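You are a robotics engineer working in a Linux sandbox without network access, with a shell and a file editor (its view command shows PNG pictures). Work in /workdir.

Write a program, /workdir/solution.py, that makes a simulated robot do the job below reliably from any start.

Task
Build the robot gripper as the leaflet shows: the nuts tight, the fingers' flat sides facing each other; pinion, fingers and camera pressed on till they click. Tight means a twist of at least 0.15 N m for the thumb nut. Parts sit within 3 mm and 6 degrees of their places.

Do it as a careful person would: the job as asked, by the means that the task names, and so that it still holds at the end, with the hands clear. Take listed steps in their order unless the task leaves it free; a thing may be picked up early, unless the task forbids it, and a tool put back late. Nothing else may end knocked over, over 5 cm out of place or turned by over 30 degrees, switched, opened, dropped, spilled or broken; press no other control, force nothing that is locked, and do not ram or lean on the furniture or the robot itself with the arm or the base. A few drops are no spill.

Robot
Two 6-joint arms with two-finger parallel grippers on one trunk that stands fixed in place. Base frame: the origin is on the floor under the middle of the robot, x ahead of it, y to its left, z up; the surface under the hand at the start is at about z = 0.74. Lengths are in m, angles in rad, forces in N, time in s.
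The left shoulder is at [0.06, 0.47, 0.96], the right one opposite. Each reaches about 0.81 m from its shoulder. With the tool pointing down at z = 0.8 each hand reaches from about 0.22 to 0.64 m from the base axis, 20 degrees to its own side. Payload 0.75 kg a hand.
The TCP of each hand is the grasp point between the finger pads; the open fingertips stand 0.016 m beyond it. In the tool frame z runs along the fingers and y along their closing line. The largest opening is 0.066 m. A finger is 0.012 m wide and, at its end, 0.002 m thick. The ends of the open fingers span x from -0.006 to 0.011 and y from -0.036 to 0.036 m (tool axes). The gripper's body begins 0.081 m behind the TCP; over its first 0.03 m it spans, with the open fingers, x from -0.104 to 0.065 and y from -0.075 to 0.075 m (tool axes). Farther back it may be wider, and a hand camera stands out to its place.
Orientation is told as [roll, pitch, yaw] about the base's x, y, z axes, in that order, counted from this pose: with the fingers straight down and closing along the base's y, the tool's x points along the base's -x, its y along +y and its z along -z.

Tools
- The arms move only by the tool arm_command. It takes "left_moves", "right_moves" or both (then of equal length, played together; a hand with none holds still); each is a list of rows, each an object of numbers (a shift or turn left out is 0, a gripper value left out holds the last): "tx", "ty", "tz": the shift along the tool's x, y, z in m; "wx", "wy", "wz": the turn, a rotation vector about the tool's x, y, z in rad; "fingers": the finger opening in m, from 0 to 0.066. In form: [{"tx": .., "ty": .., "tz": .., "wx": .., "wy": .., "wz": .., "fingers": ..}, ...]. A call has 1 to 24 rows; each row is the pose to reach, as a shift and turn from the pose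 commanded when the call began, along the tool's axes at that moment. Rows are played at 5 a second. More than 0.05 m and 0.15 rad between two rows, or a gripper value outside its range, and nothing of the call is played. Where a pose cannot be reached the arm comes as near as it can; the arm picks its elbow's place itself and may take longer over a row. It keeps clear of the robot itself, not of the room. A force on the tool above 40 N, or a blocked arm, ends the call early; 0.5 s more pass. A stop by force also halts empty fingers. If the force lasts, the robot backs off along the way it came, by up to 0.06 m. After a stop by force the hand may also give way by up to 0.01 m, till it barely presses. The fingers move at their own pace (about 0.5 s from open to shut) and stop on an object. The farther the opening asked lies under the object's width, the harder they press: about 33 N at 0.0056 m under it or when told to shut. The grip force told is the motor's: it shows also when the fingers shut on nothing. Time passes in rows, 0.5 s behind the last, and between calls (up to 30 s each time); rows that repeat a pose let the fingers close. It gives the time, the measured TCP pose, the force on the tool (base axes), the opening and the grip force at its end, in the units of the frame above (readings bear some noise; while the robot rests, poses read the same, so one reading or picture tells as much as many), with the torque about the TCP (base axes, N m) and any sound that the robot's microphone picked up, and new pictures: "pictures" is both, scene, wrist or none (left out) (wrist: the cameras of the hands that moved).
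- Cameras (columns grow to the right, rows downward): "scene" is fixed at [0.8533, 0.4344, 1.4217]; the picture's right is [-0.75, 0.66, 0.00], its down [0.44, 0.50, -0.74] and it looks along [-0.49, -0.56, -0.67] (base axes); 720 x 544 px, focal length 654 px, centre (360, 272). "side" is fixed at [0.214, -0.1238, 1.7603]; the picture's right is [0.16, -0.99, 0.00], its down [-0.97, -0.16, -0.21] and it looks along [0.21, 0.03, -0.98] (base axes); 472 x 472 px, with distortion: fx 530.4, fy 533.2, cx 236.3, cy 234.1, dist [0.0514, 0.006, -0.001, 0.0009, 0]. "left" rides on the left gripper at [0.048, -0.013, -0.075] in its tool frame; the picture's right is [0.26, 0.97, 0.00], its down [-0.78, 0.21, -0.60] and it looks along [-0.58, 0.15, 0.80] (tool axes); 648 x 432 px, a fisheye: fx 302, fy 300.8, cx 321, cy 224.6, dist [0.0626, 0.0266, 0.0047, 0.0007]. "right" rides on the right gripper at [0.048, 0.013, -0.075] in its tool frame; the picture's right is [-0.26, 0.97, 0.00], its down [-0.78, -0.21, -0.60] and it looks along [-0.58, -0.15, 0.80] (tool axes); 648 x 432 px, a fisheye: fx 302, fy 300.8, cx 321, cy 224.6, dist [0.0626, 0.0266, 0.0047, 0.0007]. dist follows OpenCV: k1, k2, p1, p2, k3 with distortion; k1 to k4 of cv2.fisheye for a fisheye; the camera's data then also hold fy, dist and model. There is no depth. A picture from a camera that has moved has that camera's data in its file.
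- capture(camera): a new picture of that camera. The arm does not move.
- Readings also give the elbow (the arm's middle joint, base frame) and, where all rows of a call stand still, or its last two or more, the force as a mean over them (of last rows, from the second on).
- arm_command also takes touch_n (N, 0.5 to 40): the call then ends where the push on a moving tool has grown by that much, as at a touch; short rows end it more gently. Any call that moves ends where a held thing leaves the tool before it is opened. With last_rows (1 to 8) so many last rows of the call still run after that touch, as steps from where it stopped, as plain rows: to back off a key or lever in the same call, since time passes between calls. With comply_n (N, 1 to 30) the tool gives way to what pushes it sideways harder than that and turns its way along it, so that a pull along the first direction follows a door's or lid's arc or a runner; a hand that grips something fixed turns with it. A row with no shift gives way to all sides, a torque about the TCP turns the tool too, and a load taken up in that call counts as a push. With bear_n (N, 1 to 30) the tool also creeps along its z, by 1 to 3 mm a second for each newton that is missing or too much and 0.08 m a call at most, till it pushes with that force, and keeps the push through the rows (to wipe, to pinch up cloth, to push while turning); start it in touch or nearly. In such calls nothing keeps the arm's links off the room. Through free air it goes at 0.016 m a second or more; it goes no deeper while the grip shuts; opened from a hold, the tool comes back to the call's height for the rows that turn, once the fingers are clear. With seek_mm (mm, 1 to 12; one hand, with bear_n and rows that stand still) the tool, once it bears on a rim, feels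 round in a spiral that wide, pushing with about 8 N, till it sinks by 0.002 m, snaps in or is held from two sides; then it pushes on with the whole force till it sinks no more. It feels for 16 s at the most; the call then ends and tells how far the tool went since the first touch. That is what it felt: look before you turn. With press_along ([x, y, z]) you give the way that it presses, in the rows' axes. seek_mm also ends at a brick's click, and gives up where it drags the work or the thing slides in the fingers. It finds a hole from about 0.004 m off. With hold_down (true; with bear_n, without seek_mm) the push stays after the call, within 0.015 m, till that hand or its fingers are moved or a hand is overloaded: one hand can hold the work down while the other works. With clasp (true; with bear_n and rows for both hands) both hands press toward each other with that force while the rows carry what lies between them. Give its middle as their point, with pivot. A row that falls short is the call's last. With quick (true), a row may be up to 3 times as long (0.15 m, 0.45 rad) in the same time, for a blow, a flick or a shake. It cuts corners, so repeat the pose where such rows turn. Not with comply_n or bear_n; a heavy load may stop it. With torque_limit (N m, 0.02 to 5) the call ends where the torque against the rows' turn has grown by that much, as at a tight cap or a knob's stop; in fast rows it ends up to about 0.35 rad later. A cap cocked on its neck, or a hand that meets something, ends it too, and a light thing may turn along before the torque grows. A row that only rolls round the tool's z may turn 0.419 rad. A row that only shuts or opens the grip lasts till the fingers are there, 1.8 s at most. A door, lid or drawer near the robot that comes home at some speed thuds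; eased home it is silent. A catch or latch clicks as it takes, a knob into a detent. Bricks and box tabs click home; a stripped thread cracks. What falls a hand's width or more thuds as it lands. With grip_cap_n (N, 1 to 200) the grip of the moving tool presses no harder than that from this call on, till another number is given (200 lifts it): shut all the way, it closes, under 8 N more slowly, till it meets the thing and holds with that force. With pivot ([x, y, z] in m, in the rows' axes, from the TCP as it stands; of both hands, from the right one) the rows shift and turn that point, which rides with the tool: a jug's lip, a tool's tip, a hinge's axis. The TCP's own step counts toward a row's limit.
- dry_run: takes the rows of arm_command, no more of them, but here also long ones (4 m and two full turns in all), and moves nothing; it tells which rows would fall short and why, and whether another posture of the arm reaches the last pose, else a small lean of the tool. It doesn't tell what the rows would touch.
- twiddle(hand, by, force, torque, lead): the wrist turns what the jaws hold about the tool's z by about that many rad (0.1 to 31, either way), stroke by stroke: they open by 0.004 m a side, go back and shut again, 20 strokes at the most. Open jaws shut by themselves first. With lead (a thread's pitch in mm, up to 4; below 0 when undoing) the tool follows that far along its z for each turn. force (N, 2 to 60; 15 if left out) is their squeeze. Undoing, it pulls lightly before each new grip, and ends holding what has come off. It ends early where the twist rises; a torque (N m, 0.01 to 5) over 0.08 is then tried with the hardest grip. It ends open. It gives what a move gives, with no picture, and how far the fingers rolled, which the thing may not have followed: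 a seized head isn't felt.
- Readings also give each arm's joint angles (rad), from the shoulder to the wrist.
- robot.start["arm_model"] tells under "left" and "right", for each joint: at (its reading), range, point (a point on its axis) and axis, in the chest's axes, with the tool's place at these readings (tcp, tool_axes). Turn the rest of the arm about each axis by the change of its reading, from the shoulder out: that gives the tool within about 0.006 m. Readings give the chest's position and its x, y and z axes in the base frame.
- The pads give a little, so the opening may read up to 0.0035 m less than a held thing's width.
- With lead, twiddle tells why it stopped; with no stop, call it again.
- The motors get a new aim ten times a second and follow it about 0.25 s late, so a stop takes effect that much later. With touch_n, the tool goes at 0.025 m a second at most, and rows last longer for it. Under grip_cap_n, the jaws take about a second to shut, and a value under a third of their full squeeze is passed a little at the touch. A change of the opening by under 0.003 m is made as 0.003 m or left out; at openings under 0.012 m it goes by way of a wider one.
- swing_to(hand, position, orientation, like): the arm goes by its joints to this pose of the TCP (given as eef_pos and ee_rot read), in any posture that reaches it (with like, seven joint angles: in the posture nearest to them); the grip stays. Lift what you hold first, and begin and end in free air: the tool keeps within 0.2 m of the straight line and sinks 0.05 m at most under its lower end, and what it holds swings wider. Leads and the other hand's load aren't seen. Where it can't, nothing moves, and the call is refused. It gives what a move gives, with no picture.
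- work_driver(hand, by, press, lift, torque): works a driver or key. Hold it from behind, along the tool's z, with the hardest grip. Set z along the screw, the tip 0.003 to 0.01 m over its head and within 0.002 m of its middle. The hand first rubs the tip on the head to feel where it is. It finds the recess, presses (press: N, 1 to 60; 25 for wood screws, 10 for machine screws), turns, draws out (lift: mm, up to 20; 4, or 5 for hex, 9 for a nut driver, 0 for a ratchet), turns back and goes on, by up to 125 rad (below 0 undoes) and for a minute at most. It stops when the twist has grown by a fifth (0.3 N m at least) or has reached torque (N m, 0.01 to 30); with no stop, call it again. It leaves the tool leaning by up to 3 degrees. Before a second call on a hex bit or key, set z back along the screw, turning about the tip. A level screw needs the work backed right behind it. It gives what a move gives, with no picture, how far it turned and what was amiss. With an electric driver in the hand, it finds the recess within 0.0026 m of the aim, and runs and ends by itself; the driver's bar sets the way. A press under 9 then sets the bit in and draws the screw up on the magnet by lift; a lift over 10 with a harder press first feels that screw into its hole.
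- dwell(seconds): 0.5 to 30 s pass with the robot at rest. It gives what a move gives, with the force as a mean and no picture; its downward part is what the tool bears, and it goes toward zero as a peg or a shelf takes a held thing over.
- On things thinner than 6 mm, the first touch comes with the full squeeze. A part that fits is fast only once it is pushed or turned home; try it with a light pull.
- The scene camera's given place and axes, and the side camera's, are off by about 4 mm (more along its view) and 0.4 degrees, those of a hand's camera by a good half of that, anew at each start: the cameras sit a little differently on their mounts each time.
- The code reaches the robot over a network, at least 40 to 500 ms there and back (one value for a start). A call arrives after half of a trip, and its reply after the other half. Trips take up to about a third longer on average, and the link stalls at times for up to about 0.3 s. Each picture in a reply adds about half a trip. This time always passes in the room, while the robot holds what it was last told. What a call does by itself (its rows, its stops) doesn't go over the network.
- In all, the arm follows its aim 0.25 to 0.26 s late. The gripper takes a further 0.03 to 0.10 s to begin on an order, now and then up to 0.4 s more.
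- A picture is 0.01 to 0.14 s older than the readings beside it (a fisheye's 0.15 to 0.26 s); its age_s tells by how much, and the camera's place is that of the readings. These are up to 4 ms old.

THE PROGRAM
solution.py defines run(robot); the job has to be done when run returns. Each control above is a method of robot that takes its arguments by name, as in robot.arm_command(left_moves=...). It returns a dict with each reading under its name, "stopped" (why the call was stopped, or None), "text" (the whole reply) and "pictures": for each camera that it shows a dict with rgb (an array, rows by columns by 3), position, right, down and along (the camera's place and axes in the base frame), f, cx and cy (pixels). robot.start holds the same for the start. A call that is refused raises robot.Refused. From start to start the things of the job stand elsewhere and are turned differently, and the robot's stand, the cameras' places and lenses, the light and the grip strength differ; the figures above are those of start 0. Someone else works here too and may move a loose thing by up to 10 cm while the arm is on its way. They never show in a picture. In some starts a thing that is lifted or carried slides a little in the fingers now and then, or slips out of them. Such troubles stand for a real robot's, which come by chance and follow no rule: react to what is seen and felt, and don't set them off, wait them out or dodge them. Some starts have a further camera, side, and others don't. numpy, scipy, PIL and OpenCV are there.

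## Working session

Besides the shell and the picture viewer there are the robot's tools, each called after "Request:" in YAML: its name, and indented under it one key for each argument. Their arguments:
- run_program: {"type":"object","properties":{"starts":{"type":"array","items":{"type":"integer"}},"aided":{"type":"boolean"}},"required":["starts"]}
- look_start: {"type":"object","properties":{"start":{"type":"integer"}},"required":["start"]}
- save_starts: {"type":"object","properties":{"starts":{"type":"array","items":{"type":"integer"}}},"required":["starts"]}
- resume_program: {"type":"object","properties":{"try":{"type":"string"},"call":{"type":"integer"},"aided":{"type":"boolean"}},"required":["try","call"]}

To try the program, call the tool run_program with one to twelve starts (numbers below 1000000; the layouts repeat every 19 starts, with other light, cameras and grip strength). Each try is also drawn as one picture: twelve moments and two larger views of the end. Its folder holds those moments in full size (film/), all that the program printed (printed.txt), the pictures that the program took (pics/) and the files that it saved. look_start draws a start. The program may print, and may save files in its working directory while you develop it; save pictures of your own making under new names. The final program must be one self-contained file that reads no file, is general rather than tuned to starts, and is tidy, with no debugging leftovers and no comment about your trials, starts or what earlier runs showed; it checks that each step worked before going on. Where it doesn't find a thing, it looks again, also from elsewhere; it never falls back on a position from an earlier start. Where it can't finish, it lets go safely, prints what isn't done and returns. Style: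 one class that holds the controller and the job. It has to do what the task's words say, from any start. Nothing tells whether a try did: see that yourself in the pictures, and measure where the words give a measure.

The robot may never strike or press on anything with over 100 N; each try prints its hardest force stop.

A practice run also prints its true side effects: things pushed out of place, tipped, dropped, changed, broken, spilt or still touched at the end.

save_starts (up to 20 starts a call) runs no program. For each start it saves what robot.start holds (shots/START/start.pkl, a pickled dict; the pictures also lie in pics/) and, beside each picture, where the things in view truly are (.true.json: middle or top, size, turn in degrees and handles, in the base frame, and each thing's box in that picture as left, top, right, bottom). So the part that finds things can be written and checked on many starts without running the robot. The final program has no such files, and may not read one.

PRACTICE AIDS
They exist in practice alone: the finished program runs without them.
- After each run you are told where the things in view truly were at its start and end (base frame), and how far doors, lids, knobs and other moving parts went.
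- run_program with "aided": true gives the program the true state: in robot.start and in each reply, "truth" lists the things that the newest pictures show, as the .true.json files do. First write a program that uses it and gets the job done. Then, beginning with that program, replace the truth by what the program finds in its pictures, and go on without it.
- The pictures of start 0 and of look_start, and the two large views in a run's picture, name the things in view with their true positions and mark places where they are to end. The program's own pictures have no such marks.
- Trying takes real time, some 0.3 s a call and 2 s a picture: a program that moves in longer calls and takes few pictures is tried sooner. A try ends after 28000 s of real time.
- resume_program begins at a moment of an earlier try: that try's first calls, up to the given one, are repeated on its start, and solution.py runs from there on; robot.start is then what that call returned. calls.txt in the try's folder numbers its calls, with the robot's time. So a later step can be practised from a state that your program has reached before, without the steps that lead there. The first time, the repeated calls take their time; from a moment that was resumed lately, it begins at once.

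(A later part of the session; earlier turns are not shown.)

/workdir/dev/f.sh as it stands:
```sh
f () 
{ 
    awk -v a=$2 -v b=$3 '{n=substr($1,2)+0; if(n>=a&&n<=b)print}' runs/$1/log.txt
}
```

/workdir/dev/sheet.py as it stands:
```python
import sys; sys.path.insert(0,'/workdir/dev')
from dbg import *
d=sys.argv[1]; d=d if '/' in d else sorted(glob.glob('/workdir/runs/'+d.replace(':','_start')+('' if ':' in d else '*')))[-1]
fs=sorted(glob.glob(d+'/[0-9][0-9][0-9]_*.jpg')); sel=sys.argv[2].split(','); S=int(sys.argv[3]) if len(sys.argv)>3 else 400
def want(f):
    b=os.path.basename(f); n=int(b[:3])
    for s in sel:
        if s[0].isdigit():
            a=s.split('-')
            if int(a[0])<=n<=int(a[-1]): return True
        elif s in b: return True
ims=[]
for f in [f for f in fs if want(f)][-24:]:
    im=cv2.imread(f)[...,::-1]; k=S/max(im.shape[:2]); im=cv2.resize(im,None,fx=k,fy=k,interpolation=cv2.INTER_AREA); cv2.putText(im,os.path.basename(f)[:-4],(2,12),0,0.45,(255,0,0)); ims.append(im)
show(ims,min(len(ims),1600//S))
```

```bash
cd /workdir; cat src/f_find.py
```

```text
from e_core import *


class Finder(Core):

    # ------------------------------------------------------------ finding the loose parts

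    def known_things(self, without=None):
        return self.obstacles(without) + [(self.fixtures.flat, self.base)]

    def blots(self, view, colour, masks):
        """Blots of a colour that are not on these things: a point behind each one's middle, its radius and its area."""
        mask = likeness(view.image[::2, ::2] * view.gain, colour) > 0.2
        cells = np.argwhere(mask)
        eye, ways = view.camera[:3, 3], rays(view.lens, cells[:, ::-1] * 2.0) @ view.camera[:3, :3].T
        lengths = (self.base[2, 3] - eye[2]) / np.minimum(ways[:, 2], -0.05)
        ground = eye + ways * lengths[:, None]
        local = move(inverse(self.base), ground)
        keep = (lengths < 0.45) & ((local[:, :2] > WORK_LOW) & (local[:, :2] < WORK_HIGH)).all(1) & (before_leaflet(local) > -0.01)
        keep &= in_picture(view, move(inverse(view.camera), ground))[1]
        for shape, M in [(shape, view.camera @ N) for shape, N, _ in view.covers] + masks:
            back = inverse(M)
            keep[keep] = ~blocked(shape, move(back, eye), move(back, ground[keep]), -1.5 * MM)
        mask[tuple(cells[~keep].T)] = False
        count, labels = cv2.connectedComponents(cv2.morphologyEx(mask.astype(np.uint8), cv2.MORPH_OPEN, np.ones((2, 2))))
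        found = []
        for label in range(1, count):
            own = labels[tuple(cells.T)] == label
            if own.any():
                way, length = unit(ways[own].max(0) + ways[own].min(0)), lengths[own].mean()
                found.append(Rec(view=view, point=eye + way * length, area=own.sum() * (2 * length / view.lens.f[0]) ** 2,
                                 radius=np.linalg.norm(ways[own] - way, axis=1).max() * length, cost=length / -way[2]))
        return found

    def ground_under(self, kind, points):
        """Under each of some points, the height of what a loose part could rest on."""
        floor, eye = self.floor_under(points), points.mean(0) + 5 * UP
        if kind.name == 'keeper':
            floor = floor + RAIL_TOP * (np.abs(move(inverse(self.base), points) - self.fixtures.rails.middle)[:, :2] < 0.044).all(1)
        fixed = [(shape, self.base) for shape in (self.base_red, self.fixtures.rails, self.fixtures.socket)]
        fixed += [(part.kind.shape, part.pose) for part in self.parts if part.step]
        share = entries(fixed, eye, np.c_[points[:, :2], floor] - eye).min(0)
        return eye[2] + (floor - eye[2]) * np.minimum(share, 1)

    def on_ray(self, kind, turns, eye, point):
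        """For each of some rotations, the pose of a part that rests on the ground with its middle on a ray."""
        shape, way, poses = kind.shape, (point - eye) / (point - eye)[2], []
        levels = self.base[2, 3] + np.arange(0.1, -0.012, -0.002)
        ground = self.ground_under(kind, eye + way * (levels - eye[2])[:, None])
        for R in turns:
            height = (R @ shape.middle)[2] - (shape.corners @ R[2]).min()
            floor = ground[np.argmax(np.r_[(levels - height)[:-1] <= ground[:-1], True])]
            poses.append(laid(shape, R, (eye + way * (floor + height - eye[2]))[:2], floor))
        return poses

    def lies_level(self, kind, M):
        """Whether nothing under a part is higher than the ground round its centre, so that it cannot be leaning."""
        around = np.array([X, -X, Y, -Y]) * 0.004
        rim = self.ground_under(kind, (move(M, kind.shape.points[::4])[:, None] + around).reshape(-1, 3))
        return self.ground_under(kind, move(M, kind.centre) + 1.5 * around).min() > rim.max() - 2 * MM

    def masks_for(self, kind, M, others):
        """Of some things, those to be left out of a part's picture; if it lies high up, only those of its colour."""
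        low = move(M, kind.shape.corners)[:, 2].min() < self.base[2, 3] + 0.004
        return [(shape, N) for shape, N in others if low or kind.colour in shape.colours]

    def rate(self, view, kind, found, others):
        """How surely a fit shows the part: by the blot that it fills and by the edges that it explains."""
        seen = contrast(view, view.camera, kind.shape, found.pose, kind.colour, self.masks_for(kind, found.pose, others))
        edges = 0.4 + (found.support - 0.4) * found.count / kind.edge_count
        likely = 0.03 * ((kind.alike[:, :3, 2] @ found.pose[2, :3]).max() > 0.95) - 0.04 * (not at_rest(kind, found.pose))
        return (0.3 * seen.inside - 0.3 * seen.outside + 0.6 * edges) * min(1, 0.3 + seen.seen) + likely

    def identify(self, view, kind, point, slack, ups, others, most=6):
        """The poses, best first, in which a part may lie near a point with one of these directions up."""
        shape, eye, size = kind.shape, view.camera[:3, 3], 40 if kind.shape.radius < 0.03 else 56
        poses = self.on_ray(kind, postures(kind, ups, 12 * int(1.5 + shape.radius / 0.018)), eye, point)
        half = 1.25 * shape.radius
        patch = make_patch(view, view.camera, move(poses[0], shape.middle), half + slack, int(size * (1 + slack / half)),
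                           self.masks_for(kind, poses[0], others))
        matches, tried = match_outlines(patch, kind.colour, shape, poses, size), []
        upright = [match for match in matches if match[1][2, 2] > 0.95]
        reverse = [match for match in upright if match[1][:2, 0] @ upright[0][1][:2, 0] < -0.5]
        for _, M, way in upright[:1] + reverse[:1] + matches:
            rivals = [other for other, _ in tried if np.abs(other[2, :3] - M[2, :3]).max() < 0.01]
            if len(tried) < most and len(rivals) < 2 and all(unlike(kind, M, other) > 0.5 for other, _ in tried):
                tried.append((M, way))
        found = []
        for M, way in tried:
            M, = self.on_ray(kind, [M[:3, :3]], eye, move(M, shape.middle) + way)
            level = ups is kind.rests and self.lies_level(kind, M)
            found.append(self.refit(view, kind, M, LEVEL_SPREAD if level else LEANING_SPREAD, others))
        return sorted(found, key=lambda item: -item.score)

    def refit(self, view, kind, M, spread, others):
        wide = 3.0 + 0.002 * view.lens.f[0] / np.linalg.norm(M[:3, 3] - view.camera[:3, 3])
        found = fit([(kind.shape, np.eye(4))], M, [(view, view.camera)], spread, (wide, 4, 3, 3, 2, 1.5, 1, 1), kind.colour, others)
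        return Rec(kind=kind, pose=found.pose, score=self.rate(view, kind, found, others), support=found.support,
                   eye=view.camera[:3, 3], step=None, failures=0, shunned=[], handy=False)

    def take_stock(self, views):
        """Add the loose parts that these views show and that are not known yet: first beside known things, then on them."""
        for on_things, kind in itertools.product((False, True), sorted(self.kit.values(), key=lambda kind: -kind.shape.radius)):
            if not self.lacking(kind):
                continue
            sides = np.sort(kind.shape.high - kind.shape.low)
            usual, doubtful = 0.8 * sides[2] * np.mean(sides[:2]), []
            masks = [(shape, M) for shape, M in self.known_things() if not on_things or kind.colour in shape.colours]
            blots = [blot for view in views for blot in self.blots(view, kind.colour, masks) if 0.2 < blot.area / usual < 4]
            for blot in sorted(blots, key=lambda blot: blot.cost + 0.2 * abs(np.log(blot.area / usual)))[:8 + 4 * kind.count]:
                known = self.known_things()
                explained = any(blocked(shape, move(inverse(M), blot.view.camera[:3, 3]), move(inverse(M), blot.point[None]))[0]
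                                for shape, M in known if shape is kind.shape)
                if self.lacking(kind) and not explained:
                    slack = max(0.008, blot.radius - 0.5 * kind.shape.radius)
                    part = self.identify(blot.view, kind, blot.point, slack, kind.rests, known, 4)[0]
                    self.note('blot', blot, part)
                    if part.score > 0.82:
                        self.admit(part)
                    elif part.score > (0.3 if on_things else 0.5):
                        doubtful.append(part)
            for part in sorted(doubtful, key=lambda part: self.doubt(part) - part.score):
                if on_things or not self.doubt(part):
                    self.admit(part)

    def doubt(self, part):
        """How often a close look found no such part at this place."""
        middle = move(part.pose, part.kind.shape.middle)
        return sum(kind is part.kind and np.linalg.norm(middle - point) < 0.02 for kind, point in self.decoys)

    def lacking(self, kind):
        return kind.count - sum(part.kind is kind for part in self.parts)

    def admit(self, part):
        """Take a part on the list, unless all of its kind are there or something else fills its place."""
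        shape, middle = part.kind.shape, move(part.pose, part.kind.shape.middle)
        if self.lacking(part.kind) and before_leaflet(move(inverse(self.base), middle)) > -0.005 and all(
                distance_between(shape, part.pose, other, M) > -4 * MM and np.linalg.norm(middle - move(M, other.middle)) > 0.012
                for other, M in self.obstacles() if other is not self.fixtures.rails and other is not self.fixtures.pegs):
            self.parts.append(part)

    def survey_poses(self, low, high):
        """Few tool poses, each with its arm, from which the hand cameras see all of a rectangle on the table."""
        xs, ys = (np.linspace(a + 0.02, b - 0.02, int((b - a) / 0.025)) for a, b in zip(low, high))
        cells = np.stack([*np.meshgrid(xs, ys), np.zeros((len(ys), len(xs)))], -1).reshape(-1, 3)
        cells = move(self.base, cells[before_leaflet(cells) > 0.01])
        round_ = np.array([(0.025, 0, 0), (-0.025, 0, 0), (0, 0.025, 0), (0, -0.025, 0), (0, 0, 0.03)])
        options = []
        for arm in self.arms:
            for target in cells[self.rng.permutation(len(cells))[:40]]:
                for cost, tool in self.viewpoints(arm, target, 0.26, (-0.3, 0, 1), (-0.35, 0, 0.35))[:24:4]:
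                    if cost < 1 and tool[1, 3] * arm.side > -0.12 and self.clearance(arm, tool, WIDEST, []) > 0.019:
                        seen = Rec(image=np.empty((*arm.picture_size, 0)), lens=arm.lens)
                        points = move(inverse(tool @ arm.mount), cells[:, None] + round_)
                        free = in_picture(seen, points)[1].all(1)
                        ways = cells - (tool @ arm.mount)[:3, 3]
                        free &= (np.linalg.norm(ways, axis=1) < 0.36) & (unit(ways)[:, 2] < -0.65)
                        for N in jaw_poses(WIDEST):
                            back = inverse(N) @ arm.mount
                            free[free] = ~blocked(JAW, back[:3, 3], move(back, points[free].reshape(-1, 3))).reshape(-1, 5).any(1)
                        options.append((free, cost, arm, tool))
        unseen, chosen = np.ones(len(cells), bool), []
        while options and len(chosen) < 12:
            free, _, arm, tool = max(options, key=lambda o: (o[0] & unseen).sum() * (1 - 0.3 * o[1]))
            if (free & unseen).sum() < 3:
                break
            unseen &= ~free
            chosen.append((arm, tool))
        return sorted(chosen, key=lambda item: (item[0].parked, item[0].side, -abs(item[1][1, 3])))

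    def survey(self):
        """Look over the whole work area and find the loose parts anew."""
        views = [self.look_from(arm, tool, fingers=WIDEST) for arm, tool in self.survey_poses(WORK_LOW, WORK_HIGH)]
        self.parts = [part for part in self.parts if part.step]
        self.note('survey', views)
        self.take_stock(views)

    def close_view(self, part, earlier):
        """Look at a part from near by, if possible from another side than in some earlier views."""
        shape, choices = part.kind.shape, []
        target = move(part.pose, shape.middle)
        things = [(other, inverse(N)) for other, N in self.obstacles(part)
                  if other is not self.fixtures.rails and depth_in(other, move(inverse(N), target)) < -0.006]
        for arm, distance in itertools.product(self.arms, (0.15, 0.18, 0.22)):
            for cost, M in self.viewpoints(arm, target, distance + 0.6 * shape.radius, (-0.42, 0, 1), (0, 0.25, 0.5))[:40]:
                way = unit(target - (M @ arm.mount)[:3, 3])
                novelty = min([np.linalg.norm(way - unit(target - view.camera[:3, 3])) for view in earlier], default=0)
                choices.append((cost + 5 * distance + 0.3 * arm.parked + 2 * (way[2] + 0.8) ** 2 - 2 * min(novelty, 0.8), arm, M))
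        for _, arm, M in sorted(choices, key=lambda choice: choice[0]):
            eye = (M @ arm.mount)[:3, 3]
            if self.is_roomy(arm, M) and not any(blocked(other, move(back, eye), move(back, target[None]), -0.005)[0]
                                                 for other, back in things):
                return self.look_from(arm, M, fingers=WIDEST)
        raise Trouble(f'there is no view of the {part.kind.name}')

    def inspect(self, part):
        """Make sure of a loose part's pose by close views; tells whether the part is there."""
        kind, views, guesses, others = part.kind, [], [], self.obstacles(part)
        for _ in range(3):
            view, point = self.close_view(part, views), move(part.pose, kind.shape.middle)
            found = self.identify(view, kind, point, 0.01 + 0.3 * kind.shape.radius, kind.rests, others)
            if 0.3 < found[0].score < 0.85:
                point = move(found[0].pose, kind.shape.middle)
                found += self.identify(view, kind, point, 0.3 * kind.shape.radius, kind.leans, others)
                found.append(self.refit(view, kind, part.pose, LEANING_SPREAD, others))
                found.sort(key=lambda guess: -guess.score)
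            if found[0].score < 0.4 and not views:
                return False
            spread = (0.004, 0.004, 0.004, 0.06, 0.06, 0.06)
            guesses = [seen + [self.refit(view, kind, seen[0].pose, spread, others)] for seen in guesses[:3]]
            guesses += [[guess] + [self.refit(old, kind, guess.pose, spread, others) for old in views] for guess in found[:3]]
            views.append(view)
            guesses.sort(key=lambda seen: -sum(guess.score for guess in seen))
            scores = [np.mean([guess.score for guess in seen]) for seen in guesses]
            part.pose, part.score = self.merged(guesses[0]), scores[0]
            rival = max([score for score, seen in zip(scores, guesses) if unlike(kind, seen[0].pose, part.pose) > 0.5], default=0)
            self.note('inspect', view, part, rival)
            plain = part.pose[2, 2] > 0.95 and part.score > 0.82 and at_rest(kind, part.pose) and self.lies_level(kind, part.pose)
            if (plain or len(views) > 1) and part.score > 0.7 and part.score > rival + 0.04:
                break
        if part.score > 0.55 and kind.name == 'pad':
            self.find_open_end(part, views)
        return part.score > 0.55

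    def find_open_end(self, pad, views):
        """Turn a pad's pose end for end if its hole, a dark patch in one end face, is at the other end."""
        shape, evidence = pad.kind.shape, 0
        inner, rim = (np.stack([*np.meshgrid(np.linspace(-x, x, 7), ys), np.zeros((2, 7))], -1) * MM
                      for x, ys in ((4, (-0.8, 0.8)), (7, (-4.2, 4.2))))
        for k in range(6):
            if k >= len(views):
                if abs(evidence) > 0.4:
                    break
                views.append(self.close_view(pad, views))
            view = views[k]
            M = inverse(view.camera) @ self.refit(view, pad.kind, pad.pose, np.repeat([0.003, 0.05], 3), self.obstacles(pad)).pose
            facing = unit(inverse(M)[:3, 3] - shape.middle)[2]
            end = UP * (shape.high if facing > 0 else shape.low)
            a, b = (sample(view.image, project(view.lens, move(M, points + end))).mean() + 4 for points in (inner, rim))
            evidence += np.clip(np.log(a / b) / 0.09 + 1, -1.5, 1) * np.sign(facing) * max(0, abs(facing) - 0.15)
        self.note('open end', pad, evidence, len(views))
        if evidence < 0:
            pad.pose = pad.pose @ pad.kind.looks_alike[-1]

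    def merged(self, seen):
        """One pose from several sightings, each of them sure across its line of sight and less so along it."""
        kind, best = seen[0].kind, max(seen, key=lambda guess: guess.score)
        R, total, pull = best.pose[:3, :3], np.zeros((3, 3)), np.zeros(3)
        for guess in seen:
            middle = move(guess.pose, kind.shape.middle)
            way = unit(middle - guess.eye)
            weight = (np.eye(3) - 0.92 * np.outer(way, way)) * np.exp(10 * (guess.score - best.score))
            total, pull = total + weight, pull + weight @ middle
        up = R @ kind.ups[np.argmax(kind.ups @ R[2])]
        if up[2] > 0.998 and not kind.round:
            R = turn_onto(up, UP) @ R
        M = pose(R, np.linalg.solve(total, pull) - R @ kind.shape.middle)
        gap = move(M, kind.shape.corners)[:, 2].min() - self.ground_under(kind, move(M, [kind.centre]))[0]
        way = unit(move(M, kind.shape.middle) - best.eye)
        return shift(-way * gap / way[2]) @ M if abs(gap) < 0.004 and self.lies_level(kind, M) else M
```

```bash
cd /workdir; . dev/f.sh; f 035_start5 222 325 | grep -vE "assembly|  hold|inspect" | cut -c1-190 | head -110
```

```text
[222 690] hover 0.10 [-0.1 -0.1  0.  -0.1 -0.1 -0. ] #130
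[222 690] TROUBLE the nut is not where it was seen
[225 694] MOVE nut right final [7, 8] elbow [np.float64(0.87), np.float64(0.63)] w 22 [ 0.  0. 10.]
[227 710] hover 0.94 [ 0.  -0.  -0.6 -0.4 -0.2  0. ] #132
[228 712] down [ 0.8 -0.8  1.5  0.2  0.4  0.1]
[229 714] shut right [ 0.5 -0.3  3.5  0.1  0.2  0.1] open 19.4 of 21.5 27.5
[230 715] ck held7 230
[233 726] TRY nut 1 [-3.  -1.8] aim [0. 0.] z 4.4 [-0.2  0.1 -0. ] enc 841.8 Fz 3.3 bias [2.4 1.5 3.6] 
[234 729] TRY nut 2 [-0.2 -0.2] aim [0. 0.] z -1.9 [ 0.9 -0.4 -0.2] enc 835.1 Fz 7.9 bias [2.5 1.7 3.6] 
[235 732] STARTED [0.8 0.8 5.4] 4 
[239 741] PLACED nut sup 0.82 n 153 fill 0.81 [ 0.2 -0.1  0. ] [-0.2 -0.3 -0. ] #143
[240 743] down [ 1.9  0.6  0.8 -0.2 -0.1  0.2]
[242 746] down [-0.2 -0.1 -0.1 -0.   0.1 -0.3]
[244 754]   turned  twist 0.02 [  3  28 -24   4  14   5] [ -9.4 -12.7   2.1] [0.07, -0.19, 0.14]
[244 754] STROKE right tilt 29 20 of 20 turns 0.50 False 20.5
[249 768]   turned  twist 0.20 [  4  25 -15   5  10  20] [ -8.1 -12.1   3.4] [-0.14, -0.17, 0.16]
[250 770]   creep 1 twist 0.18 q5 1.555 [  3  25 -16   8  11  18] [-0.09, -0.08, 0.12] 19.4 
[251 771]   creep 2 twist 0.03 q5 1.601 [ 3 18 -3  8  3  5] [0.06, -0.25, 0.1] 19.4 
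[252 772]   creep 3 twist 0.06 q5 1.631 [  2  25 -16   9  16   8] [-0.02, -0.04, 0.13] 19.4 
[253 773]   creep 4 twist 0.01 q5 1.669 [  3  26 -16   9  18   3] [0.21, -0.16, 0.16] 19.4 
[254 775]   creep 5 twist 0.02 q5 1.701 [  5  32 -22   8  29   5] [0.11, -0.29, 0.17] 19.4 
[255 776]   creep 6 twist -0.00 q5 1.736 [  6  29 -12  10  30   2] [0.24, -0.22, 0.15] 19.4 
[256 777]   creep 7 twist -0.05 q5 1.774 [ 7 22 10 12 28 -2] [0.4, -0.19, 0.18] 19.4 
[257 778]   creep 8 twist -0.12 q5 1.813 [ -1  47 -14   9  24  -8] [0.03, 0.18, -0.02] 19.8 
[257 778] STROKE right tilt 29 20 of 20 turns 0.91 False 19.8
[262 794]   turned  twist 0.06 [ 1 21 -8 -1  7  8] [ -9.1 -12.1   2. ] [0.32, -0.07, 0.22]
[262 794] STROKE right tilt 28 20 of 20 turns 1.32 False 19.4
[268 808] anchor right True [ 0  1 -2  0  2  3]
[268 808]   turned stopped in row 15 (right hand): the torque grew by the amoun twist -0.00 [ 0  1 -2  0  2  3] [-0.2 -2.   0. ] [0.27, 0.06, 0.1]
[269 809]   creep 1 twist 0.26 q5 0.857 [  0  20 -10  -5   6  26] [0.17, 0.24, 0.28] 19.4 
[269 809] STROKE right tilt 29 14 of 20 turns 1.61 True 19.4
[272 813]   slider -1 y 1 fill 543/757 sup 0.45 n 195 [1.  1.4 0.7] [-0.   0.1  0.5] #145
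[272 813]   slider 1 y 1 fill 341/602 sup 0.26 n 211 [-0.2  1.3 -0.2] [-0.1  0.1 -0. ] #146
[272 813] PLACED nut sup 0.26 n 153 fill 0.23 [ 0.5  0.6 -1. ] [ 0.8 -0.8  0. ] #147
[273 820]   slider -1 y 4 fill 110/185 sup 0.65 n 25 [-0.1  3.4 -0. ] [-0.   0.  -0.2] #149
[273 820]   slider 1 y 3 fill 583/731 sup 0.49 n 201 [ 0.4  1.4 -0. ] [ 0.  -0.1 -0.4] #150
[273 820] PLACED nut sup 0.30 n 153 fill 0.28 [ 0.2 -1.4 -0.8] [2.2 0.6 0. ] #151
[275 830]   slider -1 y 1 fill 607/771 sup 0.67 n 203 [ 0.6  0.4 -0.1] [ 0.  -0.1  0.5] #153
[275 830]   slider 1 y -2 fill 712/818 sup 0.70 n 226 [ 0.8 -1.6  0.1] [ 0.1 -0.2 -0.3] #154
[275 830] PLACED nut sup 0.68 n 147 fill 0.67 [-0.2 -0.5  7.8] [1.2 0.3 0.1] #155
[275 830] TROUBLE the nut has not come down
[279 844] PLACED nut sup 0.22 n 153 fill 0.41 [-0.5  1.9 -1.5] [-0.9 -0.4 -0. ] #157
[280 848]   slider -1 y 1 fill 482/662 sup 0.57 n 224 [ 0.1  1.7 -0.2] [-0.  -0.5 -0.7] #159
[280 848]   slider 1 y 1 fill 582/713 sup 0.61 n 201 [0.3 0.6 0.1] [ 0.  -0.2  0. ] #160
[280 848] PLACED nut sup 0.79 n 150 fill 0.72 [ 0.4 -0.3  2.4] [ 0.5 -0.8 -0.1] #161
[282 854] down [-0.3  0.5  0.   0.  -0.  -0.2]
[284 860]   turned  twist -0.11 [-9 15  5 -1  2 -7] [-7.6 -9.9  0.9] [0.44, -0.22, 0.16]
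[284 860] STROKE right tilt 28 20 of 20 turns 2.03 False 19.4
[289 876]   turned  twist -0.11 [-13  24 -13   4  17  -7] [-6.4 -8.9  0.8] [0.3, -0.13, 0.19]
[289 876] STROKE right tilt 29 20 of 20 turns 2.44 False 19.4
[294 891]   turned  twist -0.04 [-14  16   1  -1   8  -1] [-7.4 -8.4  2.5] [0.29, 0.0, 0.11]
[294 891] STROKE right tilt 28 20 of 20 turns 2.86 False 19.4
[300 902] anchor right True [ 0  2  2  1 -4  0]
[300 902]   turned stopped in row 3 (right hand): the held thing left the tool; twist -0.03 [ 0  2  2  1 -4  0] [-7.4 -5.5  0.4] [0.16, -0.17, -0.1]
[301 903]   creep 1 twist 0.06 q5 -1.391 [ 15 -21   3   3  -2   8] [-0.17, 0.02, 0.08] 0.0 
[302 904]   creep 2 twist 0.01 q5 -1.351 [ 13 -18  -2   4   3   4] [-0.2, 0.1, 0.14] 0.0 
[303 905]   creep 3 twist 0.01 q5 -1.315 [ 13 -23   8   3  -6   3] [-0.1, 0.11, 0.07] 0.0 
[304 906]   creep 4 twist -0.03 q5 -1.276 [ 11 -24  13   5  -7   0] [0.04, -0.06, -0.08] 0.0 
[305 908]   creep 5 twist -0.01 q5 -1.242 [  8 -17   0   0   2   2] [-0.02, 0.21, 0.05] 0.0 
[306 909]   creep 6 twist 0.03 q5 -1.209 [  5 -19  11  -2  -9   5] [-0.04, 0.17, 0.08] 0.0 
[307 910]   creep 7 twist -0.10 q5 -1.163 [  0 -19   9   5  -2  -6] [-0.02, 0.2, 0.1] 0.0 
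[308 912]   creep 8 twist -0.08 q5 -1.129 [  1 -19  11   8  -5  -5] [-0.1, 0.14, 0.12] 0.0 
[309 916]   turned  twist 0.05 [14 14  2  4 -8  7] [ -8.2 -14.7   2. ] [0.08, -0.15, 0.16]
[309 916] STROKE right tilt 29 20 of 20 turns 3.27 False 0.0
[313 928] TROUBLE the fingers did not close on the nut as they should
[316 934] PLACED nut sup 0.01 n 153 fill -0.98 [-1.  -0.2  0.4] [ 0. -0. -0.] #163
[317 937]   slider -1 y -10 fill -397/397 sup 0.14 n 137 [ -0.2 -10.6   0. ] [-0.  -0.1 -0.1] #165
[317 937]   slider 1 y 10 fill -637/637 sup 0.08 n 171 [ 0.1 10.6 -0. ] [-0. -0. -0.] #166
[317 937] PLACED nut sup 0.06 n 150 fill -0.98 [-2.  -1.8 -0.3] [ 0.1 -0.1 -0. ] #167
[319 946]   slider -1 y -10 fill -241/241 sup 0.10 n 25 [ 0.  -9.3 -0. ] [ 0. -0. -0.] #169
[319 946]   slider 1 y -13 fill -533/533 sup 0.16 n 218 [  0.1 -12.5  -0. ] [ 0.   0.  -0.2] #170
[319 946] PLACED nut sup 0.25 n 150 fill -0.98 [ 0.3 -0.2 -1. ] [-0.1  0.3 -0. ] #171
[321 958]   slider -1 y 13 fill -563/563 sup 0.02 n 178 [ 0.  12.9  0. ] [-0.   0.   0.1] #173
[321 958]   slider 1 y 10 fill -770/770 sup 0.07 n 185 [0.  9.7 0. ] [-0.  0. -0.] #174
[321 958] PLACED nut sup 0.19 n 153 fill -0.98 [ 0.2 -0.9  0.2] [ 0.1  0.5 -0. ] #175
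[321 958] TROUBLE the nut is not on its place
[325 970] MOVE nut right final [7, 8] elbow [np.float64(2.06), np.float64(0.63)] w 22 [ 0.  0. 10.]
```

```bash
cd /workdir; . dev/f.sh; f 035_start12 60 197 | grep -E "TRY|SINK|PRESS|HOME|TROUBLE|MOVE|shut|assembly" | cut -c1-170 | head -90; cat dev/st_nut.py dev/st_land.py
```

```text
[61 218] MOVE track left final [15, 15] elbow [np.float64(1.19), np.float64(0.73)] w 60 [  0. -20.   8.]
[64 228] shut left [-1.2 -0.6  0.   0.1 -0.1  0.1] open 59.0 of 60.0 31.5
[67 238]   assembly sup 0.00 n 0 [0. 0. 0. 0. 0. 0.] #22
[68 240]   assembly sup 0.00 n 0 [0. 0. 0. 0. 0. 0.] #24
[68 240] TRY track 1 [-1.3  0.7] aim [0. 0.] z 5.9 [ 0.4  0.5 -0.3] enc 842.8 Fz 0.8 bias [ 1.  -0.5  2.4] 
[69 244]   assembly sup 0.03 n 19 [-3.2 -0.1  0.1  0.  -0.   0.1] #26
[69 244] TRY track 2 [4.4 0.2] aim [0. 0.] z -5.7 [ 0.1 -0.1  0. ] enc 831.2 Fz 3.3 bias [-1.3 -0.6  2.4] 
[70 247]   assembly sup 0.03 n 16 [-6.2  0.1  0.1  0.1 -0.   0.1] #28
[70 247] TRY track 3 [ 5.9 -2. ] aim [0. 0.] z -0.0 [-0.3 -0.3  0.1] enc 836.7 Fz 9.7 bias [-3.7  0.2  2.4] 
[71 251]   assembly sup 0.02 n 27 [-9.   0.   0.1  0.1 -0.   0.1] #30
[71 251] TRY track 4 [7. 0.] aim [0. 0.] z 0.1 [-0.3 -0.4 -0. ] enc 836.7 Fz 9.3 bias [-6.1  0.2  2.4] 
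[72 254]   assembly sup 0.02 n 16 [-12.   -0.1   0.1   0.1  -0.    0.1] #32
[72 254] TRY track 5 [ 6.4 -0.3] aim [0. 0.] z 0.2 [-0.3 -0.1 -0.2] enc 836.8 Fz 6.5 bias [-8.   0.3  2.4] 
[73 257]   assembly sup 0.01 n 30 [-15.2  -0.2   0.1   0.1   0.    0.1] #34
[73 257] TRY track 6 [ 8.8 -1.4] aim [0. 0.] z 0.2 [-0.3 -0.3 -0.2] enc 836.8 Fz 8.0 bias [-8.   0.8  2.4] 
[74 260]   assembly sup 0.03 n 28 [-15.    2.8  -0.    0.1  -0.    0.1] #36
[74 260] TRY track 7 [ 7.9 -2. ] aim [0. 0.] z 0.1 [-0.3  0.1 -0.1] enc 836.7 Fz 8.0 bias [-8.   1.5  2.4] 
[75 264]   assembly sup 0.02 n 29 [-15.    5.7  -0.1   0.1  -0.    0.2] #38
[75 264] TRY track 8 [ 8.  -4.9] aim [0. 0.] z 0.2 [-0.2 -0.2 -0.2] enc 836.7 Fz 7.8 bias [-8.   3.2  2.4] 
[76 267]   assembly sup 0.02 n 43 [-15.1   5.8   2.9   0.1  -0.    0.1] #40
[76 267] TRY track 9 [ 8.5 -4.2] aim [0. 0.] z -2.8 [-0.3 -0.2 -0. ] enc 836.7 Fz 8.7 bias [-8.   4.6  2.4] 
[77 271]   assembly sup 0.02 n 42 [-14.6   5.9   2.7   0.1  -0.    0.1] #42
[77 271] TRY track 10 [ 8.5 -2.6] aim [0. 0.] z -2.9 [-0.3 -0.1  0.2] enc 836.5 Fz 10.9 bias [-8.   5.5  2.4] 
[78 274]   assembly sup 0.01 n 42 [-14.8   5.8   5.8   0.   -0.    0.1] #44
[78 274] TRY track 11 [ 7.8 -1.3] aim [0. 0.] z -5.6 [-0.3 -0.1  0.1] enc 836.8 Fz 8.5 bias [-8.   6.   2.4] 
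[79 278]   assembly sup 0.02 n 28 [-14.5   5.6   4.5  -0.   -0.6   0.1] #46
[79 278] TRY track 12 [ 8.  -1.1] aim [0. 0.] z -4.4 [-0.1  0.7 -0.1] enc 836.8 Fz 6.9 bias [-8.   6.3  2.4] 
[80 281]   assembly sup 0.02 n 28 [-13.8   5.6   4.1  -0.   -0.7   0.1] #48
[80 281] TRY track 13 [ 7.2 -0.1] aim [0. 0.] z -4.1 [-0.2  0.5 -0.1] enc 836.7 Fz 8.0 bias [-8.   6.3  2.4] 
[81 285]   assembly sup 0.02 n 46 [-13.5   5.6   7.1   0.   -0.7   0.1] #50
[81 285] TRY track 14 [ 7.8 -0.8] aim [0. 0.] z -7.6 [-0.2  0.4 -0. ] enc 836.3 Fz 10.5 bias [-8.   6.6  2.4] 
[82 288]   assembly sup 0.02 n 41 [-13.5   5.8   5.9   0.   -1.3   0. ] #52
[82 288] TRY track 15 [ 8.6 -0.3] aim [0. 0.] z -5.8 [-0.2  0.8 -0.1] enc 837.0 Fz 7.3 bias [-8.   6.7  2.4] 
[83 291]   assembly sup 0.01 n 40 [-13.5   2.8   6.    0.   -1.3   0. ] #54
[83 291] TRY track 16 [7.6 3.7] aim [0. 0.] z -5.8 [-0.2  0.6  0.3] enc 837.0 Fz 7.0 bias [-8.   5.4  2.4] 
[84 295]   assembly sup 0.02 n 46 [-14.8   2.7   5.3  -0.   -1.6   0. ] #56
[84 295] TRY track 17 [9.7 2.3] aim [0. 0.] z -5.0 [-0.1  0.6  0.2] enc 837.3 Fz 6.0 bias [-8.   4.6  2.4] 
[85 299]   assembly sup 0.03 n 32 [-11.8   3.1   7.3  -0.1  -2.3  -0.2] #58
[85 299] TRY track 18 [ 7.3 -0.1] aim [0. 0.] z -7.1 [-0.1  0.9  0.1] enc 837.2 Fz 7.5 bias [-8.   4.6  2.4] 
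[86 302]   assembly sup 0.02 n 30 [-11.9   3.    7.3  -0.1  -2.2  -0.2] #60
[86 302] TRY track 19 [6.8 0.2] aim [0. 0.] z -7.1 [-0.1  0.8 -0.1] enc 837.2 Fz 9.3 bias [-8.   4.5  2.4] 
[87 306]   assembly sup 0.02 n 41 [-11.9   6.1   7.3  -0.1  -2.2  -0.2] #62
[87 306] TRY track 20 [ 7.  -2.5] aim [0. 0.] z -7.0 [-0.1  0.6  0.2] enc 837.3 Fz 8.3 bias [-8.   5.4  2.4] 
[88 309]   assembly sup 0.02 n 41 [-11.7   6.2   7.2  -0.   -2.3  -0.2] #64
[88 309] TRY track 21 [ 6.8 -1.8] aim [0. 0.] z -7.0 [-0.1  0.4  0.1] enc 837.3 Fz 8.4 bias [-8.   6.   2.4] 
[89 312]   assembly sup 0.02 n 42 [-11.6   3.3   7.2  -0.   -2.3  -0.2] #66
[89 312] TRY track 22 [7.1 1.1] aim [0. 0.] z -6.9 [-0.2 -0.  -0.1] enc 837.3 Fz 9.7 bias [-8.   5.6  2.4] 
[90 315]   assembly sup 0.02 n 30 [-10.7   3.2   6.9  -0.   -2.3  -0.2] #68
[90 315] TRY track 23 [6.3 1. ] aim [0. 0.] z -6.6 [-0.2  0.2 -0. ] enc 837.2 Fz 10.3 bias [-8.   5.3  2.4] 
[91 319]   assembly sup 0.02 n 31 [-10.7   6.1   6.9  -0.   -2.4  -0.1] #70
[91 319] TRY track 24 [ 6.4 -1.9] aim [0. 0.] z -6.3 [-0.2  0.1 -0. ] enc 837.6 Fz 7.9 bias [-8.   5.9  2.4] 
[92 322]   assembly sup 0.02 n 29 [-10.7   3.1   7.   -0.1  -2.4  -0.2] #72
[92 322] TRY track 25 [6.2 1.8] aim [0. 0.] z -6.5 [-0.1  0.2 -0.1] enc 837.5 Fz 8.3 bias [-8.   5.3  2.4] 
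[93 326]   assembly sup 0.02 n 16 [-7.5  3.3  6.9 -0.1 -2.4 -0.2] #74
[93 326] TRY track 26 [3.9 1.1] aim [0. 0.] z -6.2 [-0.2  0.2  0.2] enc 837.5 Fz 8.1 bias [-8.   4.9  2.4] 
[94 329]   assembly sup 0.02 n 16 [-7.5  3.2  9.9 -0.1 -2.4 -0.1] #76
[94 329] TRY track 27 [3.1 0.4] aim [0. 0.] z -9.4 [-0.1  0.1 -0.1] enc 837.3 Fz 9.8 bias [-8.   4.7  2.4] 
[95 333]   assembly sup 0.02 n 26 [-7.6  0.2  9.9 -0.1 -2.4 -0.1] #78
[95 333] TRY track 28 [3.9 4. ] aim [0. 0.] z -9.3 [-0.1  0.   0.2] enc 837.5 Fz 8.4 bias [-8.   3.3  2.4] 
[96 336]   assembly sup 0.02 n 29 [-7.6  3.3  9.8 -0.1 -2.4 -0.2] #80
[96 336] TRY track 29 [ 4.1 -0.6] aim [0. 0.] z -9.1 [-0.1 -0.   0.1] enc 837.7 Fz 8.2 bias [-8.   3.5  2.4] 
[97 340]   assembly sup 0.02 n 43 [-10.7   3.2   9.8  -0.   -2.4  -0.2] #82
[97 340] TRY track 30 [ 6.3 -0.3] aim [0. 0.] z -9.2 [-0.1 -0.1  0.1] enc 837.6 Fz 8.4 bias [-8.   3.6  2.4] 
[98 343]   assembly sup 0.01 n 41 [-11.    3.2   8.9  -0.   -2.8  -0.2] #84
[98 343] TRY track 31 [ 6.9 -0.7] aim [0. 0.] z -8.2 [-0.2  0.5 -0.1] enc 837.7 Fz 8.8 bias [-8.   3.8  2.4] 
[99 346]   assembly sup 0.01 n 41 [-11.    0.    8.9  -0.1  -2.8  -0.1] #86
[99 346] TRY track 32 [6.9 3. ] aim [0. 0.] z -8.2 [-0.   0.4 -0.2] enc 837.8 Fz 7.7 bias [-8.   2.8  2.4] 
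[100 350]   assembly sup 0.03 n 31 [-8.   0.1  8.9 -0.  -2.8 -0.1] #88
[100 350] TRY track 33 [5.2 2. ] aim [0. 0.] z -8.4 [-0.2 -0.   0.1] enc 837.4 Fz 11.1 bias [-8.   2.1  2.4] 
[101 353]   assembly sup 0.02 n 16 [-8.2  3.2  8.9 -0.  -2.8 -0.1] #90
[101 353] TRY track 34 [ 3.3 -2.7] aim [0. 0.] z -8.0 [-0.3  0.2 -0. ] enc 837.8 Fz 7.0 bias [-8.   3.   2.4] 
[102 357]   assembly sup 0.02 n 43 [-11.3   3.2   9.   -0.   -2.8  -0. ] #92
[102 357] TRY track 35 [ 6.6 -1.4] aim [0. 0.] z -8.6 [-0.2  0.1 -0.2] enc 837.4 Fz 9.7 bias [-8.   3.5  2.4] 
[103 360]   assembly sup 0.03 n 16 [-8.1  3.2  8.9 -0.  -2.8 -0. ] #94
[103 360] TRY track 36 [ 3.3 -0.6] aim [0. 0.] z -8.2 [-0.1  0.3  0. ] enc 837.7 Fz 7.3 bias [-8.   3.7  2.4] 
[104 363]   assembly sup 0.02 n 18 [-8.2  3.1  8.9 -0.  -2.8 -0. ] #96
[104 363] TRY track 37 [ 4.  -0.3] aim [0. 0.] z -8.2 [-0.2 -0.1 -0.1] enc 837.6 Fz 7.8 bias [-8.   3.8  2.4] 
[105 367]   assembly sup 0.02 n 16 [-8.3  6.2  8.9 -0.  -2.8 -0.1] #98
[105 367] TRY track 38 [ 3.6 -3.8] aim [0. 0.] z -8.2 [-0.2 -0.1 -0.3] enc 837.7 Fz 7.0 bias [-8.   5.1  2.4] 
[106 370]   assembly sup 0.01 n 43 [-11.4   6.3   9.   -0.   -2.8  -0.1] #100
[106 370] TRY track 39 [ 6.9 -2.8] aim [0. 0.] z -8.4 [-0.2 -0.   0.2] enc 837.7 Fz 7.4 bias [-8.   6.1  2.4] 
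[107 374]   assembly sup 0.02 n 16 [-8.4  6.3  9.  -0.  -2.8 -0.1] #102
[107 374] TRY track 40 [ 3.  -1.3] aim [0. 0.] z -8.3 [-0.2  0.  -0.3] enc 837.7 Fz 8.3 bias [-8.   6.5  2.4] 
[108 377]   assembly sup 0.02 n 27 [-8.4  6.4  9.1 -0.  -2.8 -0.1] #104
[108 377] TRY track 41 [ 4.4 -1.3] aim [0. 0.] z -8.4 [-0.2 -0.2  0.1] enc 837.7 Fz 9.4 bias [-8.   7.   2.4] 
[109 381]   assembly sup 0.01 n 31 [-8.3  6.5 12.  -0.  -2.8 -0.1] #106
[109 381] TRY track 42 [ 3.9 -1. ] aim [0. 0.] z -11.3 [-0.2 -0.1  0.1] enc 837.7 Fz 8.2 bias [-8.   7.3  2.4] 
[110 384]   assembly sup 0.02 n 30 [-8.3  9.5 12.  -0.  -2.8 -0.1] #108
[110 384] TRY track 43 [ 4.3 -3.6] aim [0. 0.] z -11.5 [-0.2  0.2 -0.2] enc 837.6 Fz 11.7 bias [-8.   8.   2.4] 
[111 388]   assembly sup 0.01 n 27 [-8.2  6.5 12.   0.  -2.9  0. ] #110
import re,sys,glob
for f in sorted(glob.glob('/workdir/runs/%s_start*/log.txt'%sys.argv[1])):
    out=[];cur=None
    for l in open(f):
        if 'STARTED' in l: cur=dict(n=0,creeps=[],c=0,st=l.split('STARTED')[1].strip(),lag=[])
        elif cur is None: continue
        elif ' creep ' in l: cur['c']+=1; cur['tw']=l.split('twist')[1].split()[0]
        elif ' turned ' in l: cur['lag'].append([int(x) for x in re.search(r'twist \S+ \[(.*?)\]',l).group(1).split()])
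        elif 'STROKE' in l:
            w=l.split(); i=w.index('STROKE'); cur['n']+=1
            if cur['c']: cur['creeps'].append('%s:%d'%(w[i+8],cur['c'])); cur['c']=0
            if w[i+9]=='True':
                import numpy as np
                print(f.split('/')[3][4:],w[i+1],'tilt',w[i+3],'len',w[i+6],'n',cur['n'],'turns',w[i+8],'tw',cur['tw'],cur['creeps'],np.median(cur['lag'],0).astype(int),cur['st'])
import re,sys,glob,collections
import numpy as np
D=collections.defaultdict(list)
for f in sorted(glob.glob('/workdir/runs/%s_start*/log.txt'%sys.argv[1])):
    last=None;st=f.split('/')[3].split('start')[1]
    for l in open(f):
        if ' TRY ' in l:
            w=l.split(); last=(w[3],int(w[4]),np.array(re.search(r'\d \[(.*?)\] aim',l).group(1).split(),float))
        elif last and ('DONE' in l or 'TROUBLE' in l):
            D[last[0]].append('%s:%d%s'%(st,last[1],'!' if 'TROUBLE' in l else '')+('(%.1f,%.1f)'%tuple(last[2]) if len(sys.argv)>2 else '')); last=None
for k,v in D.items(): print(k,' '.join(v))
```

```bash
cd /workdir; python dev/st_nut.py 035; python dev/st_land.py 035; python dev/sheet.py 035:12 22,24,26,28 500
```

```text
start1 left tilt 12 len 23 n 13 turns 6.12 tw 0.37 ['6.12:2'] [  2  25 -15   3   7   4] [ 0.5 -0.3  5.2] 3
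start1 right tilt 12 len 20 n 15 turns 6.25 tw 0.31 ['6.25:2'] [ 0 14  4  1 -2  9] [0.6 0.3 7. ] 6
start1 left tilt 0 len 40 n 8 turns 6.10 tw 0.27 ['6.10:1'] [ 1 -3 -5  2  4  5] [-0.6  0.1  6. ] 3
start1 right tilt 0 len 40 n 8 turns 6.50 tw 0.37 ['6.50:9'] [  0 -16  10   0  -1   6] [0.1 0.3 6.5] 14
start10 left tilt 29 len 20 n 15 turns 6.08 tw 0.29 ['6.08:1'] [ 4 22 -7  4  4  2] [-0.5  0.7  6. ] 11
start10 right tilt 40 len 13 n 24 turns 6.48 tw 0.49 ['6.48:5'] [  2  30 -18   4   7  -8] [-1.3 -0.1  5.7] 9
start10 left tilt 0 len 40 n 7 turns 6.17 tw 0.27 ['6.17:1'] [  0 -16  12  -1  -8   9] [0.4 0.3 5.5] 18
start10 right tilt 38 len 16 n 18 turns 6.12 tw 0.27 ['6.12:1'] [  0  19 -11   5   4  -3] [-1.   0.2  6. ] 10
start11 left tilt 0 len 40 n 7 turns 6.08 tw 0.30 ['6.08:1'] [ 0 -7  2  1  0  6] [0.5 0.1 5. ] 16
start11 left tilt 29 len 18 n 16 turns 6.02 tw 0.41 ['6.02:1'] [  2  22 -13   2   6   1] [-0.5  0.2  6. ] 14
start11 left tilt 0 len 40 n 7 turns 6.17 tw 0.31 ['6.17:1'] [ 0 -9  5  0 -1  3] [ 0.1 -0.1  6. ] 18
start11 left tilt 0 len 17 n 18 turns 6.06 tw 0.34 ['6.06:3'] [ 0 20 -6  1  0  6] [-1.  -0.1  5.8] 11
start12 left tilt 20 len 21 n 14 turns 6.12 tw 0.39 ['6.12:1'] [ -1  22 -11  -1   5   1] [0.4 0.  5. ] 14
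start12 right tilt 12 len 21 n 14 turns 6.06 tw 0.31 ['6.06:2'] [ 3 17 -4 -2 -1  4] [-0.7  0.4  5.8] 14
start12 left tilt 0 len 40 n 8 turns 6.17 tw 0.29 ['6.17:2'] [  1 -10   0  -3   1   7] [-0.6 -0.2  5.6] 6
start13 right tilt 21 len 17 n 17 turns 6.02 tw 0.33 ['6.02:4'] [  0  22 -11   1   7   5] [-0.8  0.1  6. ] 14
start13 right tilt 0 len 40 n 7 turns 6.10 tw 0.33 ['6.10:1'] [ -1 -14   7   0  -5   7] [-0.4 -0.3  5.8] 17
start13 right tilt 0 len 40 n 7 turns 6.10 tw 0.31 ['6.10:5'] [-1 -9  1  1  0  8] [-0.5  0.6  5.8] 15
start17 left tilt 12 len 20 n 15 turns 6.15 tw 0.34 ['6.15:1'] [ 1 14 -1  0  2  6] [ 0.2 -0.1  6.3] 6
start17 right tilt 11 len 21 n 14 turns 6.06 tw 0.42 ['6.06:1'] [ 3 18 -7  0  1  6] [-0.3 -0.   5.6] 14
start17 left tilt 0 len 40 n 8 turns 6.23 tw 0.36 ['6.23:1'] [  0 -20   5   2   1   0] [-0.5  0.1  5.7] 6
start17 right tilt 0 len 40 n 8 turns 6.31 tw 0.39 ['6.31:5'] [  0 -13  12   1  -5   9] [0.4 0.1 5.6] 14
start2 right tilt 30 len 18 n 16 turns 5.98 tw 0.41 ['5.98:3'] [  0  22 -11   4   7   1] [-0.4  0.3  5.9] 13
start2 right tilt 0 len 40 n 7 turns 6.12 tw 0.28 ['6.12:1'] [  1 -12   8   1  -4   2] [0.3 0.4 6.2] 18
start2 right tilt 0 len 40 n 8 turns 6.25 tw 0.28 ['6.25:3'] [  0 -12   6   1  -3   4] [-0.1  0.3  5.7] 15
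start2 right tilt 0 len 40 n 7 turns 6.12 tw 0.29 ['6.12:7'] [  1 -10   7   0  -1   9] [0.3 0.  5.4] 16
start3 left tilt 38 len 17 n 16 turns 5.77 tw 0.37 ['5.77:1'] [ 1 19 -4  7  3  3] [-0.7  0.1  6.4] 9
start3 right tilt 0 len 40 n 8 turns 6.27 tw 0.38 ['6.27:5'] [  0 -17  17   3  -8   4] [-0.   0.1  5.8] 15
start3 left tilt 21 len 20 n 15 turns 6.17 tw 0.36 ['6.17:2'] [  1  23 -17   1  10  -2] [-0.8  0.1  5.9] 12
start3 right tilt 0 len 40 n 7 turns 6.17 tw 0.34 ['6.17:6'] [ -1 -15  12  -3  -4   6] [-0.4 -0.   5.1] 18
start4 left tilt 0 len 40 n 7 turns 6.06 tw 0.27 ['6.06:2'] [  2 -12   5  -1  -2   8] [1.1 0.  5.7] 15
start4 left tilt 21 len 16 n 18 turns 6.04 tw 0.45 ['6.04:3'] [ 4 20 -6 -2  4  4] [-1.  -0.3  5.4] 8
start4 left tilt 0 len 40 n 7 turns 6.08 tw 0.33 ['6.08:1'] [  1 -12   4   1   0   6] [ 0.4 -0.4  6.1] 14
start4 left tilt 12 len 23 n 13 turns 6.04 tw 0.33 ['6.04:4'] [ 0 21 -8 -2  4  6] [-0.7 -0.3  5.9] 8
start5 right tilt 29 len 20 n 4 turns 1.61 tw 0.26 ['0.91:8', '1.61:1'] [  2  23 -11   2   8   6] [0.8 0.8 5.4] 4
start8 right tilt 29 len 20 n 15 turns 6.21 tw 0.39 ['6.21:1'] [  3  23 -12   6   8   2] [0.7 0.1 6.1] 4
start8 right tilt 0 len 40 n 7 turns 6.10 tw 0.29 ['6.10:8'] [  1 -10   2   0  -1   6] [0.5 0.3 6.3] 15
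start8 right tilt 0 len 40 n 7 turns 6.17 tw 0.34 ['6.17:2'] [ 0 -8  1  0  0  8] [ 0.3 -0.1  5.3] 18
start8 right tilt 1 len 40 n 8 turns 6.15 tw 0.30 ['6.10:8', '6.15:1'] [  2 -11   9   0  -5   6] [0.4 0.2 5.3] 15
servo 1:2 10:2 11:2 12:2 13:2 17:3 2:2 3:2 4:3 5:2 7:2 8:2
track 1:45! 1:3 10:2 11:2 12:45! 12:45! 12:4 13:2 17:4 2:2 3:2 4:2 5:2 7:2 8:3
pinion 1:2 10:2 11:5 12:2 13:2 17:7 2:5 3:45! 3:2 4:2 5:2 7:3 8:3
rack 1:2 1:3 10:2 10:2 11:2 11:2 12:2 12:3 13:3 13:2 17:3 17:2 2:2 2:2 3:3 3:2 4:3 4:2 5:2 5:2 7:2 8:3 8:2
keeper 1:2 1:4 10:2 10:3 11:2 11:2 12:2 12:2 13:3 13:2 17:4! 17:2 17:6 2:2 2:2 3:6 3:2 4:2 4:2 5:6 5:2 8:2 8:2
nut 1:1 1:2 1:2 1:2 10:2 10:2 10:2 10:2 11:2 11:2 11:2 11:3 12:2 12:2 12:2 13:2 13:2 13:2 17:2 17:2 17:2 17:2 2:2 2:2 2:2 2:2 3:2 3:2 3:2 3:2 4:2 4:2 4:2 4:2 5:2! 5:16! 5:5! 5:16! 8:2 8:2 8:2 8:2
finger 1:2 1:3 10:2 10:2 11:2 17:2 17:2 2:4 2:2 3:2 3:2 4:2 4:2 8:2 8:2
pad 1:45! 1:8 1:2 10:2 10:6 17:3 2:2 2:3 3:2 3:3 4:2 4:2 8:2 8:3
camera 1:2 10:45! 10:2 2:2 3:45! 3:6 4:2 8:2
```

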